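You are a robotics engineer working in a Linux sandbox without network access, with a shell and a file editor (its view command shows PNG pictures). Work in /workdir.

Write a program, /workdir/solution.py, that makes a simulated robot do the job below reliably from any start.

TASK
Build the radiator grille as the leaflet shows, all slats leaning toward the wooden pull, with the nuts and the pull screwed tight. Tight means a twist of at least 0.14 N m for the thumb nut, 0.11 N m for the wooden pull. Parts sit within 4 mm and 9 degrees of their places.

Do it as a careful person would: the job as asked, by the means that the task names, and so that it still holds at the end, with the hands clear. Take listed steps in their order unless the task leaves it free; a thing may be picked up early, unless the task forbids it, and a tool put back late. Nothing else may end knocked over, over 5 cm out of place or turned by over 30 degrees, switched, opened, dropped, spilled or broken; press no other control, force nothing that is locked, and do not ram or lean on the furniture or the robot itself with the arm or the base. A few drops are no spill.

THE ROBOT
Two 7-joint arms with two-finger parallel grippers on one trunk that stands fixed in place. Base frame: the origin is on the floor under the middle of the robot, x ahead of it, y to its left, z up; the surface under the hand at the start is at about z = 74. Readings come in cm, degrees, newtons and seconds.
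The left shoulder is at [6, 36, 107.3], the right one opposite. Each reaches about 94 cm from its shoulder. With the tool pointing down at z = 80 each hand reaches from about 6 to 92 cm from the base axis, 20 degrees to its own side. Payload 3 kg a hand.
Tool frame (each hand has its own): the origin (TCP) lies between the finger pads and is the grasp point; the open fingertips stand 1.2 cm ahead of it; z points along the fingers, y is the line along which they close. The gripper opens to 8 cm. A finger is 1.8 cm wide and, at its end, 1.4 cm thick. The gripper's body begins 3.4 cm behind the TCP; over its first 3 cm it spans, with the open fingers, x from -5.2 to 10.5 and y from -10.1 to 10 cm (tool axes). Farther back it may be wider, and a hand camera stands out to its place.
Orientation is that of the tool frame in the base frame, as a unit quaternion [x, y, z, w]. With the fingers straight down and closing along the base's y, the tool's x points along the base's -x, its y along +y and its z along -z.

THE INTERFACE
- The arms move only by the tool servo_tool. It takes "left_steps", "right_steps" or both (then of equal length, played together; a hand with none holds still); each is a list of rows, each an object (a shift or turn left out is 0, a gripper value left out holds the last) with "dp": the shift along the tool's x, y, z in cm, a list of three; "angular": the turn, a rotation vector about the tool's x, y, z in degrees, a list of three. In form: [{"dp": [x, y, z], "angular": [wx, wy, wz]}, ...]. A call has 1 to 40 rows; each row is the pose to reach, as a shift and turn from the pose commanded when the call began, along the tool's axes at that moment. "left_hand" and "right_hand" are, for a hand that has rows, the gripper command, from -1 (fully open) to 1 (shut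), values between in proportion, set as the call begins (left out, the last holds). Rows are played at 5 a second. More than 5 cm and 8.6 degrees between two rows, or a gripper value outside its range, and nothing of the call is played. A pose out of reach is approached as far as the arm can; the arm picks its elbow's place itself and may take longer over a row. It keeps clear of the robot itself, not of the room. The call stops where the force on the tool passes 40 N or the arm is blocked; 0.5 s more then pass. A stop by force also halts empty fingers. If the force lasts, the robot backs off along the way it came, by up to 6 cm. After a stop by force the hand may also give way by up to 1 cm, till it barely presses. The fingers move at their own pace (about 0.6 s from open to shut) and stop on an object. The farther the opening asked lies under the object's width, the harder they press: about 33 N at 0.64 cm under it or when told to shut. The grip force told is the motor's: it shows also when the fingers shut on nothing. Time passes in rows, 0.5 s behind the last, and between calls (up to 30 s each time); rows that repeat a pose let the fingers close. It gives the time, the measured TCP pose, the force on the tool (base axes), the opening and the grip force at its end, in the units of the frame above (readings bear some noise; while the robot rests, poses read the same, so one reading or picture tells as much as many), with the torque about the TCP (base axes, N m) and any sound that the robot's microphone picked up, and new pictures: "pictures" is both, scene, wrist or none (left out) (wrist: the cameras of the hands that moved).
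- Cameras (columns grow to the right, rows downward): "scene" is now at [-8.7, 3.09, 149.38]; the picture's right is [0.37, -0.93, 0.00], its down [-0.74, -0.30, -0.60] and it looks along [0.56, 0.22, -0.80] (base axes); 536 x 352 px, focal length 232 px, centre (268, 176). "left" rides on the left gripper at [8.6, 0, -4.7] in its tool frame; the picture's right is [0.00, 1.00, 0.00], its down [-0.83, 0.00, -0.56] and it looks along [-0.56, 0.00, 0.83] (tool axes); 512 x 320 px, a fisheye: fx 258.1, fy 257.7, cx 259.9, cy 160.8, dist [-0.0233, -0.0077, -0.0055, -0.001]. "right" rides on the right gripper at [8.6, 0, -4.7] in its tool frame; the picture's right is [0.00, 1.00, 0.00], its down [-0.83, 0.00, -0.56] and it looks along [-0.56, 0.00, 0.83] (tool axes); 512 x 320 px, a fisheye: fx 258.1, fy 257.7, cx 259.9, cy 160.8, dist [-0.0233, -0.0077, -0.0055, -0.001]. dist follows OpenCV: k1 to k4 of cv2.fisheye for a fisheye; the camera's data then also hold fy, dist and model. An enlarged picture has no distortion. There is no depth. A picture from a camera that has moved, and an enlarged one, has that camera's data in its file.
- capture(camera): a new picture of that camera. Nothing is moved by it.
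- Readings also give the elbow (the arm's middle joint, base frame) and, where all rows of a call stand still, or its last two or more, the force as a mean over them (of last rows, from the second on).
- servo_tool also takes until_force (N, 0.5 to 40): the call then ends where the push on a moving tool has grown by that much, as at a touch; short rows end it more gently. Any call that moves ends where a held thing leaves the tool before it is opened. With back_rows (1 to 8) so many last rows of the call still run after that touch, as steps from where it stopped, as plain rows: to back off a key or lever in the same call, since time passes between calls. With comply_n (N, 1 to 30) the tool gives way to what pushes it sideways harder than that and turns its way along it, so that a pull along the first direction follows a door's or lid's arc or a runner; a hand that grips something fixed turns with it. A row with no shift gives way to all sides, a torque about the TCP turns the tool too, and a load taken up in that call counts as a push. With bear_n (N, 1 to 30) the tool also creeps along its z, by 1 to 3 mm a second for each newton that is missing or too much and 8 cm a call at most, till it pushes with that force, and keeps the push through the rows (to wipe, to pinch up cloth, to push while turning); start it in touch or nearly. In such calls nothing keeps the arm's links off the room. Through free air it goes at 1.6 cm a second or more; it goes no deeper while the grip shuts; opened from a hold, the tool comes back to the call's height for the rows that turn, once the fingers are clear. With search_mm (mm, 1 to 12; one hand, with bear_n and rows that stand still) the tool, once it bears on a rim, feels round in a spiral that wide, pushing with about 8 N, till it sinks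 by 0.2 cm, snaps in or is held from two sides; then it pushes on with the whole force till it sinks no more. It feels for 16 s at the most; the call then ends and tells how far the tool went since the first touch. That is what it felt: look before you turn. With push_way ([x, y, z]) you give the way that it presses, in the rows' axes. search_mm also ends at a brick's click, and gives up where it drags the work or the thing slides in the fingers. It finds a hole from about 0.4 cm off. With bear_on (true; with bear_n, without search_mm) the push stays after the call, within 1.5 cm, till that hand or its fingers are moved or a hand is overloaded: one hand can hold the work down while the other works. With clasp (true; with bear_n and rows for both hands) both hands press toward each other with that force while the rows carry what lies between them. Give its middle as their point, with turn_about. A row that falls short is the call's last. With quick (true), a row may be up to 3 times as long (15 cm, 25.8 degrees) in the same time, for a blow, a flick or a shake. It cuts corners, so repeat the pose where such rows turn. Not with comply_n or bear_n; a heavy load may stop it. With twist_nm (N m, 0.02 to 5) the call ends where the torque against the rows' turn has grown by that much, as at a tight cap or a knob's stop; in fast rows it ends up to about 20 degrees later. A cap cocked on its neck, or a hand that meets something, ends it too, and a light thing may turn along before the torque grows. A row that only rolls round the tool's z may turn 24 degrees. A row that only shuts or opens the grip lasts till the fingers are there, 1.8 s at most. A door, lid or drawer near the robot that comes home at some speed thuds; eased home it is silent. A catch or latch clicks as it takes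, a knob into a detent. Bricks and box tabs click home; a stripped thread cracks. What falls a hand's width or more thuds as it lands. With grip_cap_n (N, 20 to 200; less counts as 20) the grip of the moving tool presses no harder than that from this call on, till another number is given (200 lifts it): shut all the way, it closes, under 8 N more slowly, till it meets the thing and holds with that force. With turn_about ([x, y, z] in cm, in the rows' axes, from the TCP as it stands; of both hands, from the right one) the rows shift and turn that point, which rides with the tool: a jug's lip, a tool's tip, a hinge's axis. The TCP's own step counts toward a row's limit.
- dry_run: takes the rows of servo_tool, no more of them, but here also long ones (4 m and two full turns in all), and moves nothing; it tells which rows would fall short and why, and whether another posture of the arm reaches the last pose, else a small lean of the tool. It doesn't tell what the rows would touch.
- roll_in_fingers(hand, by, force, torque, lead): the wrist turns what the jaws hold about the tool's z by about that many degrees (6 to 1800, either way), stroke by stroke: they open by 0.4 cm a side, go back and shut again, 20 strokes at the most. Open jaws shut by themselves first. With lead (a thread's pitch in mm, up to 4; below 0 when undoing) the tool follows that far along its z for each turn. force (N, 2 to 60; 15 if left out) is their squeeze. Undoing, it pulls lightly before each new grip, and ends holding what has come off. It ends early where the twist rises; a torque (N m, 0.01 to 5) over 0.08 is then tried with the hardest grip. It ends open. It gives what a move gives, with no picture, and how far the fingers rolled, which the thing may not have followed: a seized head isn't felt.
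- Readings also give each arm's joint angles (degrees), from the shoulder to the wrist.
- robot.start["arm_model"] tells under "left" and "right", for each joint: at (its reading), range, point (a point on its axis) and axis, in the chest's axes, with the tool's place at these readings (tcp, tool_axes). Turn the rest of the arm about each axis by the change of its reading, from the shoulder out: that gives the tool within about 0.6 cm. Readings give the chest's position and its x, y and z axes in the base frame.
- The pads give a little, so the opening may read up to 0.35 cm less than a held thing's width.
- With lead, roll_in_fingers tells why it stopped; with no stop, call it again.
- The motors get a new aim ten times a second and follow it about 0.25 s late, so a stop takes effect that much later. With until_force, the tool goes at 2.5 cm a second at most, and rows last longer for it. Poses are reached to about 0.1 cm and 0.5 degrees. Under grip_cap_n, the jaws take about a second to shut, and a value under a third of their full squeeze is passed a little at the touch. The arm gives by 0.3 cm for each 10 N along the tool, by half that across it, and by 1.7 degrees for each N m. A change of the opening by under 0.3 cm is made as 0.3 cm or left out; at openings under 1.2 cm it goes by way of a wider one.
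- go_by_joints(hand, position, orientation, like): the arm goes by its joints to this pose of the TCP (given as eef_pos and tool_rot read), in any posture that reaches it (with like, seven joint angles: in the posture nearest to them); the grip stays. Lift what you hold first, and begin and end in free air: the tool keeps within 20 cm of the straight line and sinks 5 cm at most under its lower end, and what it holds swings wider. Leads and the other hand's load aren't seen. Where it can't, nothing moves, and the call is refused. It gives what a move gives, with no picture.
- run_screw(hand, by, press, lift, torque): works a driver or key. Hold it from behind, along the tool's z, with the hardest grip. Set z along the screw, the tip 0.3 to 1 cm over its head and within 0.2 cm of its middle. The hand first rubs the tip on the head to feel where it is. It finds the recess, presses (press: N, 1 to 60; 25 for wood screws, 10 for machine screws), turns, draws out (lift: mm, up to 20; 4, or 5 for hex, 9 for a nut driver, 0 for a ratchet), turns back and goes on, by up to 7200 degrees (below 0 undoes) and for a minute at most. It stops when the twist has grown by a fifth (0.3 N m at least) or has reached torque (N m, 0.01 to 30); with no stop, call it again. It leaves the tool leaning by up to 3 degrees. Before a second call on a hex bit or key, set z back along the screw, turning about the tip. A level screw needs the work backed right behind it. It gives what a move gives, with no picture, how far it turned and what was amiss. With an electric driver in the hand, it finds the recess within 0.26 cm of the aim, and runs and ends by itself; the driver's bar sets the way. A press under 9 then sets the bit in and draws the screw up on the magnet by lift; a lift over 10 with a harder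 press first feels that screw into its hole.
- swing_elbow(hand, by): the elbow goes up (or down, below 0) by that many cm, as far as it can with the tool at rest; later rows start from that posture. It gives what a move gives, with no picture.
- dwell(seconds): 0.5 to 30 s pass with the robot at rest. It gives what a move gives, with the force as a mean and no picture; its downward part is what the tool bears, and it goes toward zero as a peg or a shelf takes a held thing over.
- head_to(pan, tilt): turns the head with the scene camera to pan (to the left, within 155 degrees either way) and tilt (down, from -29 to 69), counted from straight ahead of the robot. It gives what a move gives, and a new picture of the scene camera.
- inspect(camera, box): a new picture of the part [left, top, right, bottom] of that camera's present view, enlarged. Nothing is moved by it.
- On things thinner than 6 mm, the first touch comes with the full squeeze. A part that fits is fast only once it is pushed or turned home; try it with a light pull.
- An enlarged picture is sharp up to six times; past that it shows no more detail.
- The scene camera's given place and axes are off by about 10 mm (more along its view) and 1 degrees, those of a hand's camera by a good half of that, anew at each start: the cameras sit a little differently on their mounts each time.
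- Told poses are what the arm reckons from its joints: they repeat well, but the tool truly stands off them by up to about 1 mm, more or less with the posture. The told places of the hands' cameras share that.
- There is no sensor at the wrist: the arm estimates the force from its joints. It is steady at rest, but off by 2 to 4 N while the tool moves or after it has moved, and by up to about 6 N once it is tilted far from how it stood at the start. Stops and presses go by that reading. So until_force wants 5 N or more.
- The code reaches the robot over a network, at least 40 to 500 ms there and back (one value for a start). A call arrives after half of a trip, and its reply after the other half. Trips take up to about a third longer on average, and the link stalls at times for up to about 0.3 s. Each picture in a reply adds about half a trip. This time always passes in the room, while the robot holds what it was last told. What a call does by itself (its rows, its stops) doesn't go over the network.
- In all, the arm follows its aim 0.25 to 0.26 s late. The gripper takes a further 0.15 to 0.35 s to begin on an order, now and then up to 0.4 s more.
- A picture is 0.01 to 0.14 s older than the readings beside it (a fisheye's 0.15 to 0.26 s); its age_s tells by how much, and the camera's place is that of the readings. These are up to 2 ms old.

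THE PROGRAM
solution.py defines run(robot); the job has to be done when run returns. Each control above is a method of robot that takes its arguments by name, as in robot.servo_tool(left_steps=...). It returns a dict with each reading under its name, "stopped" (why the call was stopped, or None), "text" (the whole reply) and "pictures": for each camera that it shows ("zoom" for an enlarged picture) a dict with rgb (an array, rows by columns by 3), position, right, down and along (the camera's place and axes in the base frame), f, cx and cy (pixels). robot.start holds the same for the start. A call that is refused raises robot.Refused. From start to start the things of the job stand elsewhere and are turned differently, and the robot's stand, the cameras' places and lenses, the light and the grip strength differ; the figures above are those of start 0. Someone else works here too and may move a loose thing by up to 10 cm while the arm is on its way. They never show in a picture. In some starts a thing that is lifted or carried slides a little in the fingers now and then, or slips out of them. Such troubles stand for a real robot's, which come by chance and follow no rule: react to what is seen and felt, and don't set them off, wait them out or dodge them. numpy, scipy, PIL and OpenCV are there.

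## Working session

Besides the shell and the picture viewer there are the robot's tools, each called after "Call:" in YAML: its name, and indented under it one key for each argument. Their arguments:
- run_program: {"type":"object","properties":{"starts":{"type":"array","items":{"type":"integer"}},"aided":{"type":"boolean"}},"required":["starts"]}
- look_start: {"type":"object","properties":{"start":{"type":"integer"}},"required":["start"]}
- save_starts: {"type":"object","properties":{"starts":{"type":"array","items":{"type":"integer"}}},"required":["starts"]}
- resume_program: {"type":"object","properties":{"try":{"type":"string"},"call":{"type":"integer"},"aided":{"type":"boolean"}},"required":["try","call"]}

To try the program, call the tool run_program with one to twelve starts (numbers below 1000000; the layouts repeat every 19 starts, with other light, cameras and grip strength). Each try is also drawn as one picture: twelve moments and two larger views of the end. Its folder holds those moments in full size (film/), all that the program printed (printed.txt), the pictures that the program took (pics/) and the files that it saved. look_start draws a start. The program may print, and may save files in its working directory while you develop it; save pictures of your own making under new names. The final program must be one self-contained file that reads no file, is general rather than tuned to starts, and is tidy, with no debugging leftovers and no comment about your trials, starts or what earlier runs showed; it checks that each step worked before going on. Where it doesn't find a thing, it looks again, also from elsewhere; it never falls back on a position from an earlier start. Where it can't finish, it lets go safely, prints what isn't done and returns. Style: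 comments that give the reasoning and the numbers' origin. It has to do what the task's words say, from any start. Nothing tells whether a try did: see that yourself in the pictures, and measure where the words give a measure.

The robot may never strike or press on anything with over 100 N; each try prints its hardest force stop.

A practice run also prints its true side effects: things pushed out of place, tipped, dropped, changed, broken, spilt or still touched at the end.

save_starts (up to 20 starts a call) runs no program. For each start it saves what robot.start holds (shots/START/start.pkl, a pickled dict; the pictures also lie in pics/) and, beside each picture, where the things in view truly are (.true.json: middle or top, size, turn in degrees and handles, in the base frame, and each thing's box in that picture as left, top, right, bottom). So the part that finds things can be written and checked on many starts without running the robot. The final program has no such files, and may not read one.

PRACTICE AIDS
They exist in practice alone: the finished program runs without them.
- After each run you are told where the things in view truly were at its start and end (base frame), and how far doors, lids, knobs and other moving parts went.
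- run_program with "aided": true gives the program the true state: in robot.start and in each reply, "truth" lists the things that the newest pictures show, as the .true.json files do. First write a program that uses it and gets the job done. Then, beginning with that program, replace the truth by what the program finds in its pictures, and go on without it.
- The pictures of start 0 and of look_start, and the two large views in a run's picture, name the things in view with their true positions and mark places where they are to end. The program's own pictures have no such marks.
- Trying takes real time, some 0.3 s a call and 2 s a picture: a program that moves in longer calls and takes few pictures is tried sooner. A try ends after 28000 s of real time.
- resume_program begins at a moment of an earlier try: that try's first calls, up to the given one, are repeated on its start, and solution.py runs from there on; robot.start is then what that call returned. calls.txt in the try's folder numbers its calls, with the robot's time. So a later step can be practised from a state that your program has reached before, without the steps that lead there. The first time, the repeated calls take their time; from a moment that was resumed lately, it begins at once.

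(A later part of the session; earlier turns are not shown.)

```bash
cd /workdir/runs; for s in 5; do echo "== $s"; tail -12 022_start$s/trace.txt | cut -c1-260; done;  for s in 0 1 2 4 6 7 8; do echo "== $s"; grep -vE "^(strip|rail|slat|pull|nut|stud|room)" 022_start$s/log.txt | cut -c1-135 | sed 's/  */ /g' | awk '{printf "%s", $0; if ($1=="confirm"||$1=="scene") print ""; else printf " | "}'; echo; done
```

```text
== 5
rail [([39.9, 9.5], -89, 0.94), ([33.0, 15.7], -82, 0.94)]
slat [([49.8, 43.5], 83, 0.84), ([37.9, 45.1], 83, 0.83), ([46.8, 43.9], 83, 0.83), ([52.8, 43.1], 83, 0.81), ([64.7, 41.6], 83, 0.8), ([43.9, 44.3], 83, 0.79), ([61.7, 42.0], 83, 0.79), ([55.8, 42.7], 83, 0.79), ([58.7, 42.3], 83, 0.78), ([67.6, 41.2], 83, 0.
pull [([59.7, -30.7], 64, 0.84)]
nut [([53.3, -23.2], 4, 0.86), ([40.4, -25.8], 1, 0.82), ([69.5, -25.9], 1, 0.77), ([71.9, -30.6], 0, 0.77)]
choose right rail [33.05 15.73 74.  ] grip [-0.9  0.   3. ] 98 seat [ 0.  -7.4  1.4] -80 cost 3.89
60 right travel [32.66 18.6  88.  ] cost 2.2713153475989487 [[  20.   35.   47.  113.  -35.   47. -191.]]
76    servo 1 [32.66 18.62 88.  ] err [ 0.    0.02 -0.  ] [-0.16 -0.01  0.23] F [ 0.1 -1.1  0. ] w 2.9 0.1
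take share 0.92 [32.95 15.75 74.  ] -82.23 moved [0.1  0.01]
80    servo 5 [32.84 16.65 79.45] err [ 0.01  0.01 -0.05] [-0.16 -0.01  0.23] F [ 0.8 -0.6  0. ] w 2.9 0.1
   [servo_tool 82s] stopped in row 7 (right hand): the force on the tool passed its limit at 40 N (the readings are from after the stop); the commanded pose is now the measured one
82    servo 10 [32.83 16.67 78.21] err [0.   0.03 1.21] [-0.08 -0.09  0.23] F [ 0.7 -0.2 -1.2] w 2.92 0.0
TROUBLE the fingers met something on the way down to the rail
== 0
left share 0.97 mount [0.41 0.46 0.35] [ 0.62 -0.12 -0.17] frame [53.7 25.5 74. ] 83.39 | right share 0.94 mount [ 0.77 0.12 -0.16] [ 0.75 -0.01 -0.02] frame [53.73 25.55 74. ] -96.66 | scene share 0.98 [ 0.13 -0.55 -1.48] [-0.19 0.12 -0.2 ]
choose right rail [37.86 26.79 74. ] grip [-0.9 0. 3. ] -90 seat [ 0. -7.4 1.4] -97 cost 3.01 | take share 0.97 [37.88 26.79 74. ] -89.87 moved [0.02 0.05] | work [0.98 0.99] frame moved [-0. -0.08 -0. ] -0.07 slid [0.05 0.06 0.01] [-0. -0.14 0.03] | short 0.05 | confirm 0.93 [-0.07 0.01 0.03 -0.01 0. 0. ]
TROUBLE neither hand reaches both a rail and its place | 
== 1
left share 0.96 mount [-0.05 0.18 0.43] [ 0.12 0.08 -0.54] frame [60. 16.59 74. ] 85.54 | TROUBLE the frame isn't to be seen | 
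== 2
left share 0.98 mount [0.25 0.04 0.13] [ 0.13 0.23 -0.12] frame [53.04 21.71 74. ] 88.38 | TROUBLE the frame isn't to be seen | 
== 4
left share 0.96 mount [-0.09 -0.09 -0.77] [-0.32 -0.15 0.64] frame [61.96 16.02 74. ] 89.53 | right share 0.97 mount [-0.11 0.18 -0.36] [-0.28 -0.36 -0.08] frame [61.97 15.97 74. ] -90.54 | scene share 0.95 [-0.04 -0.23 0.38] [ 0.46 0.59 -1.06]
choose right rail [36.41 20.81 74. ] grip [-0.9 0. 3. ] -90 seat [ 0. -7.4 1.4] -91 cost 3.03 | take share 0.94 [36.43 20.74 74. ] -90.16 moved [0.08 0.02] | work [0.98 0.95] frame moved [-0.04 -0.19 -0. ] -0.05 slid [-0.01 0.07 0.01] [-0. -0.25 -0.01] | short 0.04 | confirm 0.92 [-0.06 0.02 0.03 -0. 0. 0. ]
choose left rail [43.84 14.23 74. ] grip [-0.9 0. 3. ] 89 seat [0. 7.4 1.4] 89 cost 3.38 | take share 0.99 [43.85 14.32 74. ] -90.89 moved [0.09 0.16] | work [0.91 0.97] frame moved [-0.05 0.14 -0. ] -0.02 slid [-0.11 -0.01 0.06] [-0.01 0.15 0.1 ] |  [servo_tool 112s] stopped in row 14 (left hand): the force on the tool changed by as much as was asked; the commanded pose now lies  | short 3.53 | short 0.05 | confirm 0.92 [ 0.05 0.01 -0.04 -0. -0. -0. ]
choose left slat [54.81 49.76 74.6 ] grip [-1. 0. 2.4] -89 seat [-13.63 0. 2.1 ] -1 cost 2.41 | take share 0.97 [54.87 49.76 74.6 ] 91.02 moved [0.06 0.15] | work [0.75 0.95] frame moved [ 0.07 -0.07 0. ] 0.09 slid [-0.09 -0.08 -0.03] [-0. -0.06 0.32] | early 0.1 short 0.04 | confirm 0.91 [ 0.03 -0.02 0.06 -0.02 -0.01 -0. ]
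choose left slat [57.81 49.8 74.6 ] grip [-1. 0. 2.4] -89 seat [-11.03 0. 2.1 ] -1 cost 5.91 | take share 1.0 [57.86 49.79 74.6 ] 91.02 moved [0.05 0.23] | work [0.78 0.9 ] frame moved [-0.03 -0.03 0. ] -0.14 slid [-0.09 -0.08 -0.05] [-0. 0.37 0.3 ] | early 0.1 short 0.03 | confirm 0.95 [-0.06 -0.01 0.06 -0. 0. -0. ]

== 6
left share 0.96 mount [-0.08 -0.46 1.13] [0.43 0.25 0.03] frame [62.96 15.12 74. ] 86.31 | right share 0.97 mount [0.21 0.26 0.3 ] [ 0.04 -0.53 -0.1 ] frame [62.82 15.02 74. ] -93.76 | scene share 0.94 [-0.19 0.56 -0.21] [ 0.36 -0.59 0.08]
choose right rail [48.6 13.28 74. ] grip [-0.9 0. 3. ] -91 seat [ 0. -7.4 1.4] -94 cost 7.24 | take share 0.94 [48.61 13.29 74. ] -90.78 moved [0.01 0.05] | work [0.98 0.99] frame moved [ 0.03 -0.05 -0. ] -0.05 slid [0.06 0.01 0.08] [ 0.02 -0.28 0.06] | short 0.05 | confirm 0.91 [ 0.03 -0.01 0.05 -0. 0. -0. ]
choose left rail [43.6 19.24 74. ] grip [-0.9 0. 3. ] 89 seat [0. 7.4 1.4] 86 cost 112.36 | take share 0.96 [43.72 19.29 74. ] -90.54 moved [0.14 0.12] | work [0.94 0.9 ] frame moved [ 0.16 0.2 -0. ] 0.03 slid [-0.05 0.03 0.02] [ 0.01 -0.01 -0.33] | short 0.02 | confirm 0.89 [ 0.02 -0.01 -0.05 -0. -0. 0. ]
choose right slat [45.19 22.54 74.6 ] grip [-1. 0. 2.4] -91 seat [-13.63 0. 2.1 ] 176 cost 0.22 | take share 0.02 [45.16 22.78 74.6 ] 90.43 moved [0.24 1.12] | TROUBLE the slat isn't where it was seen | 
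== 7
left share 0.96 mount [-0.6 -0.14 -0.96] [0.64 0.51 0.17] frame [48.64 21.15 74. ] 86.14 | right share 0.94 mount [ 0.14 -0.05 -0.39] [0.01 0.28 0.13] frame [48.68 21.07 74. ] -93.78 | scene share 0.99 [ 0.1 0.04 -1.25] [-0.17 0.63 -0.49]
choose right rail [27.56 23.67 74. ] grip [-0.9 0. 3. ] -86 seat [0. 7.4 1.4] -94 cost 3.28 | take share 0.95 [27.55 23.7 74. ] -85.76 moved [0.02 0.02] | work [0.96 0.79] frame moved [ 0.01 -0. 0. ] -0.02 slid [-0.23 0.04 -0.18] [0.01 3.68 0.29] |  [servo_tool 86s] stopped in row 15 (right hand): the force on the tool changed by as much as was asked; the commanded pose now lies  | short 3.12 | short 0.2 | short 0.16 | short 0.1 | confirm 0.9 [ 0.08 0.09 0.03 0. 0. -0. ]
choose right rail [33.51 20.28 74. ] grip [-0.9 0. 3. ] -88 seat [ 0. -7.4 1.4] -94 cost 6.9 | take share 0.95 [33.5 20.28 74. ] -87.85 moved [0.01 0.01] | work [0.93 0.94] frame moved [-0.01 0.05 -0. ] -0.14 slid [-0.01 0.06 0.03] [ 0.01 -0.22 0.34] | short 0.04 | confirm 0.94 [-0.04 0.06 0.07 -0. -0. -0. ]
choose left slat [64. 57.3 74.6] grip [-1. 0. 2.4] -86 seat [-13.63 0. 2.1 ] -4 cost 0.59 | take share 1.0 [64.07 57.37 74.6 ] 94.34 moved [0.1 0.05] | work [0.93 0.83] frame moved [-0.03 0.05 -0. ] 0.01 slid [-0.05 -0.02 -0.01] [-0.02 -0.2 0.16] | early 0.1 short 0.08 | confirm 0.96 [-0.04 -0.03 0.02 -0.01 -0.01 -0.01]
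choose left slat [58.07 56.9 74.6 ] grip [-1. 0. 2.4] -86 seat [-11.03 0. 2.1 ] -4 cost 5.76 | take share 1.0 [58.18 56.95 74.6 ] 94.36 moved [0.12 0.14] | work [0.91 0.85] frame moved [ 0.02 0.07 -0. ] 0.08 slid [-0.07 -0.04 -0.17] [-0.02 -0.18 0.16] | early 0.1 short 0.06 | confirm 0.96 [-0.11 -0.01 0.02 -0.01 -0. -0. ]

== 8
left share 0.97 mount [ 0.53 -0.26 -0.54] [ 0. 0.33 -0.04] frame [53.76 9.95 74. ] 92.01 | right share 0.97 mount [0.04 0.31 0.44] [ 0.67 -0.1 -0.22] frame [53.63 10.01 74. ] -88.0 | scene share 0.98 [ 0.5 -0.33 -0.05] [-0.86 -0.02 -0.35]
choose right rail [35.51 10.91 74. ] grip [-0.9 0. 3. ] -87 seat [ 0. -7.4 1.4] -88 cost 3.08 | take share 0.96 [35.48 10.84 74. ] -87.07 moved [0.07 0.01] | work [0.98 1. ] frame moved [-0. -0.1 -0. ] -0.07 slid [ 0.05 -0.05 0.01] [-0. 0.04 0.03] | short 0.04 | confirm 0.92 [-0.04 0.02 0.02 -0. 0. 0. ]
choose right rail [26.77 14.04 74. ] grip [-0.9 0. 3. ] -89 seat [0. 7.4 1.4] -88 cost 3.92 | take share 0.96 [26.79 13.99 74. ] -88.89 moved [0.06 0.04] | work [0.93 0.99] frame moved [-0. 0.01 0. ] 0.06 slid [ 0.05 -0.06 0.06] [ 0.01 -0.03 -0.15] | short 0.03 | confirm 0.91 [-0.01 0.07 0. 0. 0. 0. ]
choose left slat [56.17 40.48 74.6 ] grip [-1. 0. 2.4] 78 seat [-13.63 0. 2.1 ] 2 cost 2.52 | take share 1.0 [56.34 40.39 74.6 ] -102.25 moved [0.19 0.02] | work [0.93 0.91] frame moved [ 0.12 -0.03 0. ] -0.04 slid [-0.04 0.01 0.03] [-0. -0.02 -0. ] | early 0.1 short 0.03 | confirm 0.93 [-0.07 -0. 0.07 -0.01 -0.01 -0. ]
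choose left slat [53.25 41.11 74.6 ] grip [-1. 0. 2.4] 78 seat [-11.03 0. 2.1 ] 2 cost 6.19 | take share 1.0 [53.4 41.02 74.6 ] -102.25 moved [0.18 0.04] | work [0.91 0.88] frame moved [-0. -0.02 -0. ] 0.05 slid [-0.1 0.02 -0.02] [-0. -0.35 -0.11] | early 0.2 short 0.06 | confirm 0.94 [-0.06 -0.07 0.04 -0.03 -0.01 -0. ]
```

```bash
cd /workdir; ls; ls dev dev/src 2>/dev/null; ls src 2>/dev/null; wc -l dev/src/*.py src/*.py 2>/dev/null; ls runs | tail -20; nproc; free -g
```

```text
dev
out
pics
runs
shots
solution.py
start0
dev:
base.py
build.py
cal1.py
cal2.py
cal3.py
cal4.py
cal5.py
kin.py
lib.py
m1.py
m2.py
mont.py
ortho.py
shapefit.py
src
sv.py
svtest.py
t1.py
t2.py
t3.py
t4.py
t5.py
t6.py
tile.py
truth.py

dev/src:
00_head.py
10_geometry.py
15_parts.py
20_vision.py
25_find.py
30_arm.py
35_body.py
40_bench.py
50_skills.py
90_debug.py
   14 dev/src/00_head.py
  191 dev/src/10_geometry.py
  150 dev/src/15_parts.py
  214 dev/src/20_vision.py
  190 dev/src/25_find.py
   83 dev/src/30_arm.py
  274 dev/src/35_body.py
  144 dev/src/40_bench.py
  158 dev/src/50_skills.py
   20 dev/src/90_debug.py
 1438 total
014_start33
014_start34
014_start35
014_start36
014_start37
015_start3
016_start3
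017_start3
018_start3
019_start3
020_start3
021_start3
022_start0
022_start1
022_start2
022_start4
022_start5
022_start6
022_start7
022_start8
2
               total        used        free      shared  buff/cache   available
Mem:               3           0           3           0           0           3
Swap:              0           0           0
```

```bash
cd /workdir/dev; cat src/00_head.py src/10_geometry.py src/15_parts.py
```

```text
from itertools import product

import cv2
import numpy as np
from scipy.ndimage import uniform_filter1d
from scipy.optimize import least_squares
from scipy.spatial import ConvexHull
from scipy.spatial.transform import Rotation

import pickle  #DBG
np.set_printoptions(precision=2, suppress=True, linewidth=170)  #DBG
def log(*a):  #DBG
    for name in ("log.txt", "trace.txt"):  #DBG
        with open(name, "a") as f: print(*[round(float(x), 2) if isinstance(x, (float, np.floating)) else x for x in a], file=f)  #DBG
# ----------------------------------------------------------------------------------------------
# Poses
# ----------------------------------------------------------------------------------------------

X, Y, Z = np.eye(3)
DOWN = np.diag([-1.0, 1.0, -1.0])  # the tool pointing down and closing along the base's y


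def turn(axis, degrees):
    """The rotation matrix for a turn about a unit axis."""
    return Rotation.from_rotvec(np.radians(degrees) * np.asarray(axis, float)).as_matrix()


def unit(v):
    return v / np.maximum(np.linalg.norm(v, axis=-1, keepdims=True), 1e-12)


def wrap(degrees, period=360.0):
    return (degrees + period / 2) % period - period / 2


def heading(v):
    return np.degrees(np.arctan2(v[1], v[0]))


def least(choices):
    """Of tuples that begin with a cost, the cheapest."""
    return min(choices, key=lambda choice: choice[0])


class Pose:
    """A rigid placement: rotation matrix R and position p. a @ b is b given in a's axes."""

    def __init__(self, p=(0, 0, 0), R=np.eye(3)):
        self.p, self.R = np.array(p, float), np.array(R, float)

    def __matmul__(self, other):
        return Pose(self.at(other.p), self.R @ other.R)

    def inverse(self):
        return Pose(-self.R.T @ self.p, self.R.T)

    def at(self, points):
        """Points given in this pose's axes, in the parent's axes."""
        return np.asarray(points, float) @ self.R.T + self.p

    def local(self, points):
        return (np.asarray(points, float) - self.p) @ self.R

    def shifted(self, by):
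        """Shifted along the parent's axes."""
        return Pose(self.p + by, self.R)

    def stepped(self, step):
        """Shifted by step[:3] and turned by the rotation vector step[3:] (radians), in its own axes."""
        return self @ Pose(step[:3], Rotation.from_rotvec(step[3:]).as_matrix())

    def moved(self, x=0.0, y=0.0, z=0.0):
        """Shifted along its own axes."""
        return self @ Pose((x, y, z))

    def turned(self, axis, degrees):
        """Turned about one of its own axes."""
        return self @ Pose(R=turn(axis, degrees))

    def step_to(self, other):
        return np.r_[self.local(other.p), Rotation.from_matrix(self.R.T @ other.R).as_rotvec()]

    def apart(self, other):
        """Distance (cm) and angle (degrees) between two poses."""
        step = self.step_to(other)
        return np.linalg.norm(step[:3]), np.degrees(np.linalg.norm(step[3:]))

    @property
    def yaw(self):
        return heading(self.R[:, 0])


def flat(x, y, z, yaw=0.0):
    return Pose((x, y, z), turn(Z, yaw))


# ----------------------------------------------------------------------------------------------
# Shapes: what a camera can see of a part (its edges) and what the part hides (convex solids)
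# ----------------------------------------------------------------------------------------------

class Shape:
    def __init__(self):
        self.points = np.zeros((0, 3))     # samples along the edges
        self.tangents = np.zeros((0, 3))
        self.faces = np.zeros((0, 2, 3))   # on a round surface: the normals on both sides, else zeros
        self.solids = []                   # each as rows (normal, offset) of its bounding planes
        self.corners = []                  # the corners of each solid

    @property
    def bounds(self):
        corners = np.vstack(self.corners)
        return corners.min(0), corners.max(0)

    @property
    def spine(self):
        """Points along the middle line of its longest way."""
        low, high = self.bounds
        longest = np.diag(high - low)[(high - low).argmax()]
        return (low + high) / 2 + np.outer(np.linspace(-0.45, 0.45, 9), longest)

    def _add(self, points, tangents, faces=0.0):
        self.points = np.vstack([self.points, points])
        self.tangents = np.vstack([self.tangents, np.broadcast_to(tangents, points.shape)])
        self.faces = np.vstack([self.faces, np.broadcast_to(faces, (len(points), 2, 3))])

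    def line(self, a, b, spacing=0.5, faces=0.0):
        a, b = np.array(a, float), np.array(b, float)
        count = max(1, round(np.linalg.norm(b - a) / spacing))
        self._add(a + np.outer((np.arange(count) + 0.5) / count, b - a), unit(b - a), faces)

    def outline(self, corners, spacing=0.5):
        for a, b in zip(corners, [*corners[1:], corners[0]]):
            self.line(a, b, spacing)

    def circle(self, centre, radius, count=20):
        angles = np.arange(count) * 2 * np.pi / count
        out = np.c_[np.cos(angles), np.sin(angles), np.zeros(count)]
        self._add(np.asarray(centre) + radius * out, np.cross(Z, out))

    def solid(self, corners):
        self.corners.append(np.array(corners, float))
        self.solids.append(np.unique(ConvexHull(corners).equations.round(6), axis=0))

    def block(self, xs, ys, zs):
        self.solid([(x, y, z) for x in xs for y in ys for z in zs])

    def lathe(self, foot, profile, spacing=0.25, sides=32):
        """A round solid on an upright axis; profile lists (radius, height). Its contour depends on the view."""
        angles = np.arange(sides) * 2 * np.pi / sides
        out = np.c_[np.cos(angles), np.sin(angles), np.zeros(sides)]
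        rings = [np.asarray(foot) + radius * out + height * Z for radius, height in profile]
        for low, high in zip(rings, rings[1:]):
            normals = unit(np.cross(np.roll(low, -1, 0) - low, high - low))
            for k in range(sides):
                self.line(low[k], high[k], spacing, normals[[k - 1, k]])
            self.solid(np.vstack([low[::2], high[::2]]))


class Thing:
    """A shape at a pose in the base frame."""

    def __init__(self, name, shape, pose):
        self.name, self.shape, self.pose = name, shape, pose

    def hides(self, points, eye):
        """Which of the points lie behind (or inside) this thing, seen from the eye."""
        points, eye = self.pose.local(points), self.pose.local(eye)
        hidden, rays = np.zeros(len(points), bool), unit(points - eye)
        for planes, corners in zip(self.shape.solids, self.shape.corners):
            towards = unit(corners - eye)  # rays outside the cone round the solid's corners can be passed over
            middle = unit(towards.sum(0))
            cone = (towards @ middle).min()
            near = (rays @ middle >= (cone if cone > 0 else -1)) & ~hidden
            if not near.any():
                continue
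            # The solid is shrunk by 0.2 mm so that it doesn't hide its own front edges.
            out_at_point = points[near] @ planes[:, :3].T + planes[:, 3] + 0.02
            rise = eye @ planes[:, :3].T + planes[:, 3] + 0.02 - out_at_point
            cut = -out_at_point / np.where(np.abs(rise) < 1e-9, 1e-9, rise)
            enter = np.where(rise <= -1e-9, cut, 0).max(1).clip(0)
            leave = np.where(rise > -1e-9, cut, 1).min(1).clip(None, 1)
            hidden[near] = enter < leave
        return hidden


class Balls:
    """Spheres that stand for a part of the robot."""

    def __init__(self, centres, radii):
        self.centres, self.radii = np.array(centres, float), np.array(radii, float)

    def hides(self, points, eye):
        rays, towards = points - eye, self.centres - eye
        along = (rays @ towards.T / (rays ** 2).sum(1)[:, None]).clip(0, 1)
        return (np.linalg.norm(along[..., None] * rays[:, None] - towards, axis=2) < self.radii).any(1)

    def gaps(self, centres, radii):
        """The distance from each of the given spheres to the nearest of these."""
        return (np.linalg.norm(centres[..., None, :] - self.centres, axis=-1) - self.radii).min(-1) - radii


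def box_distance(points, low, high):
    """Distance from points to a box along the axes; inside it, minus the depth."""
    beyond = np.maximum(low - points, points - high)
    return np.linalg.norm(beyond.clip(0), axis=-1) + beyond.max(-1).clip(None, 0)
# ----------------------------------------------------------------------------------------------
# The kit, in cm, as measured in enlarged pictures. Each part's origin is the middle of its
# underside, with x along its length. The frame's +x points to the pull, a rail's the way it leans.
# ----------------------------------------------------------------------------------------------

TABLE = 74.0                      # the work surface, from the robot's description
STUD_X, STUD_Y, STUD_TOP = 16.2, 7.4, 6.2
PULL_STUD_X, PULL_STUD_TOP = 16.7, 2.55
FRAME_BED = 1.4                   # the face that the rails lie on
BAR_HALF_LENGTH, BAR_HALF_WIDTH, BAR_HOLE = 17.5, 1.1, 0.4
RAIL_HEIGHT, STRIP_HEIGHT = 3.0, 0.8
STRIP_REST = 1.2                  # the strips wait on a stand this high
SLOTS, SLOT_PITCH, LEAN = 11, 2.6, 30.0
SLAT_HALF_LENGTH, SLAT_HALF_THICKNESS, SLAT_HEIGHT = 8.5, 0.3, 2.4
SLAT_REST = 0.6                   # the slats wait on edge in a rack, this far above the table
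NUT_RADIUS, NUT_HEIGHT = 1.1, 1.2
PULL_PROFILE = [(1.1, 0), (1.1, 1.3), (0.81, 2.05), (0.81, 2.87), (1.4, 3.3), (1.4, 4.4), (1.13, 4.66)]
PULL_HEIGHT = 4.66
PULL_SLOPE = 5.2                  # degrees; lying down, the pull rests on the rims of its foot and its head
THREAD_MM = 1.0


def slot_middle(k, height):
    """Where the middle line of slot k (0 is farthest from the pull) is at a height above the rail's underside."""
    return (k - SLOTS // 2) * SLOT_PITCH + (height - 1.8) * np.tan(np.radians(LEAN))


def frame_shape():
    shape = Shape()
    # The boards' edges are rounded, so their contours show a little inside the true corners.
    length, low, bed = 18.48, 0.08, FRAME_BED - 0.02
    for z in (low, bed):
        shape.outline([(14.73, 5.52, z), (-14.73, 5.52, z), (-14.73, -5.52, z), (14.73, -5.52, z)], 0.6)
    shape.outline([(length, 10, low), (-length, 10, low), (-length, -10, low), (length, -10, low)], 0.6)
    lip = [(8.67, bed), (8.67, 2.68), (8.99, 2.99), (10, 2.99), (10, low)]
    for side in (-1, 1):
        shape.block((-length, length), (side * 5.52, side * 10), (low, bed))
        shape.block((side * 14.73, side * length), (-10, 10), (low, bed))
        shape.solid([(x, side * y, z) for x in (-length, length) for y, z in lip])
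        shape.line((side * length, -8.67, bed), (side * length, 8.67, bed), 0.4)
        for y, z in (lip[0], lip[1], lip[3]):
            shape.line((-length, side * y, z), (length, side * y, z), 0.6)
        for end in (-1, 1):
            for (y0, z0), (y1, z1) in zip(lip, lip[1:]):
                shape.line((end * length, side * y0, z0), (end * length, side * y1, z1), 0.4)
            shape.lathe((end * STUD_X, side * STUD_Y, 0), [(0.29, 3.0), (0.29, STUD_TOP - 0.1)], 0.4, 16)
    shape.lathe((PULL_STUD_X, 0, 0), [(0.29, FRAME_BED + 0.1), (0.29, PULL_STUD_TOP - 0.1)], 0.3, 16)
    return shape


def bar_holes(shape, height):
    for end in (-1, 1):
        shape.circle((end * STUD_X, 0, height), BAR_HOLE)


def rail_shape():
    shape = Shape()
    length, width, top, floor, half = BAR_HALF_LENGTH, BAR_HALF_WIDTH, RAIL_HEIGHT, 0.6, 0.41
    profile, teeth = [(-length, 0), (-length, top)], []
    wall = [(-length, floor), (-length, top)]
    for k in range(SLOTS):
        over = [(slot_middle(k, 2.8) - half, top), (slot_middle(k, 2.8) - half, 2.8),
                (slot_middle(k, floor) - half, floor)]
        teeth.append(wall + over)
        wall = [(slot_middle(k, floor) + half, floor), (slot_middle(k, 2.77) + half, 2.77),
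                (slot_middle(k, 2.77) + half + 0.29, top)]
        profile += over + wall
    profile += [(length, top), (length, 0)]
    for tooth in [*teeth, wall + [(length, top), (length, floor)]]:
        shape.solid([(x, y, z) for x, z in tooth for y in (-width, width)])
    shape.block((-length, length), (-width, width), (0, floor))
    for y in (-width, width):
        shape.outline([(x, y, z) for x, z in profile], 0.6)
    for x, z in profile:
        if z in (0, top):
            shape.line((x, -width, z), (x, width, z), 0.45)
    bar_holes(shape, top)
    return shape


def strip_shape():
    shape = Shape()
    length, width = BAR_HALF_LENGTH, BAR_HALF_WIDTH - 0.01
    shape.block((-length, length), (-width, width), (0, STRIP_HEIGHT))
    for z in (0, STRIP_HEIGHT):
        for side in (-1, 1):
            shape.line((-length, side * width, z), (length, side * width, z), 0.6)
            shape.line((side * length, -width, z), (side * length, width, z), 0.25)
    bar_holes(shape, STRIP_HEIGHT)
    return shape


def slat_shape():
    shape = Shape()
    length, half, top, bevel = SLAT_HALF_LENGTH, SLAT_HALF_THICKNESS, SLAT_HEIGHT, 0.1
    section = [(half, bevel), (half, top - bevel), (half - bevel, top), (bevel - half, top),
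               (-half, top - bevel), (-half, bevel), (bevel - half, 0), (half - bevel, 0)]
    shape.solid([(x, y, z) for x in (-length, length) for y, z in section])
    for side in (-1, 1):
        for z in (bevel, top - bevel):
            shape.line((-length, side * half, z), (length, side * half, z), 0.5)
        for z in (0, top):
            shape.line((side * length, bevel - half, z), (side * length, half - bevel, z), 0.07)
        for y in (-half, half):
            shape.line((side * length, y, bevel), (side * length, y, top - bevel), 0.3)
    return shape


def nut_shape():
    shape = Shape()
    shape.lathe((0, 0, 0), [(NUT_RADIUS, 0.1), (NUT_RADIUS, NUT_HEIGHT - 0.1)], 0.15)
    shape.lathe((0, 0, 0), [(1.0, NUT_HEIGHT - 0.11), (1.0, NUT_HEIGHT)], 1.0)
    shape.circle((0, 0, NUT_HEIGHT), 0.3, 24)
    for z in (0.1, NUT_HEIGHT - 0.1):
        shape.circle((0, 0, z), NUT_RADIUS, 40)
    return shape


def pull_shape():
    shape = Shape()
    shape.lathe((0, 0, 0), PULL_PROFILE, 0.15)
    for radius, z in (PULL_PROFILE[0], *PULL_PROFILE[4:]):
        shape.circle((0, 0, z), radius, 32)
    shape.circle((0, 0, 0), 0.3, 10)
    return shape


def leaflet_shape():
    """An A3 sheet; its origin is the middle of its foot, and x points behind it."""
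    shape = Shape()
    shape.block((0, 0.3), (-21, 21), (0, 29.7))
    shape.outline([(0, -21, 0), (0, 21, 0), (0, 21, 29.7), (0, -21, 29.7)], 1.0)
    return shape


def holder_shape(half_length, half_width, height):
    shape = Shape()
    shape.block((-half_length, half_length), (-half_width, half_width), (0, height))
    return shape


SHAPES = {"frame": frame_shape(), "rail": rail_shape(), "strip": strip_shape(), "slat": slat_shape(),
          "nut": nut_shape(), "pull": pull_shape(), "leaflet": leaflet_shape(),
          "stand": holder_shape(10.8, 4.3, STRIP_REST), "rack": holder_shape(5.3, 16.8, SLAT_REST)}


def part(name, pose):
    return Thing(name, SHAPES[name], pose)
```

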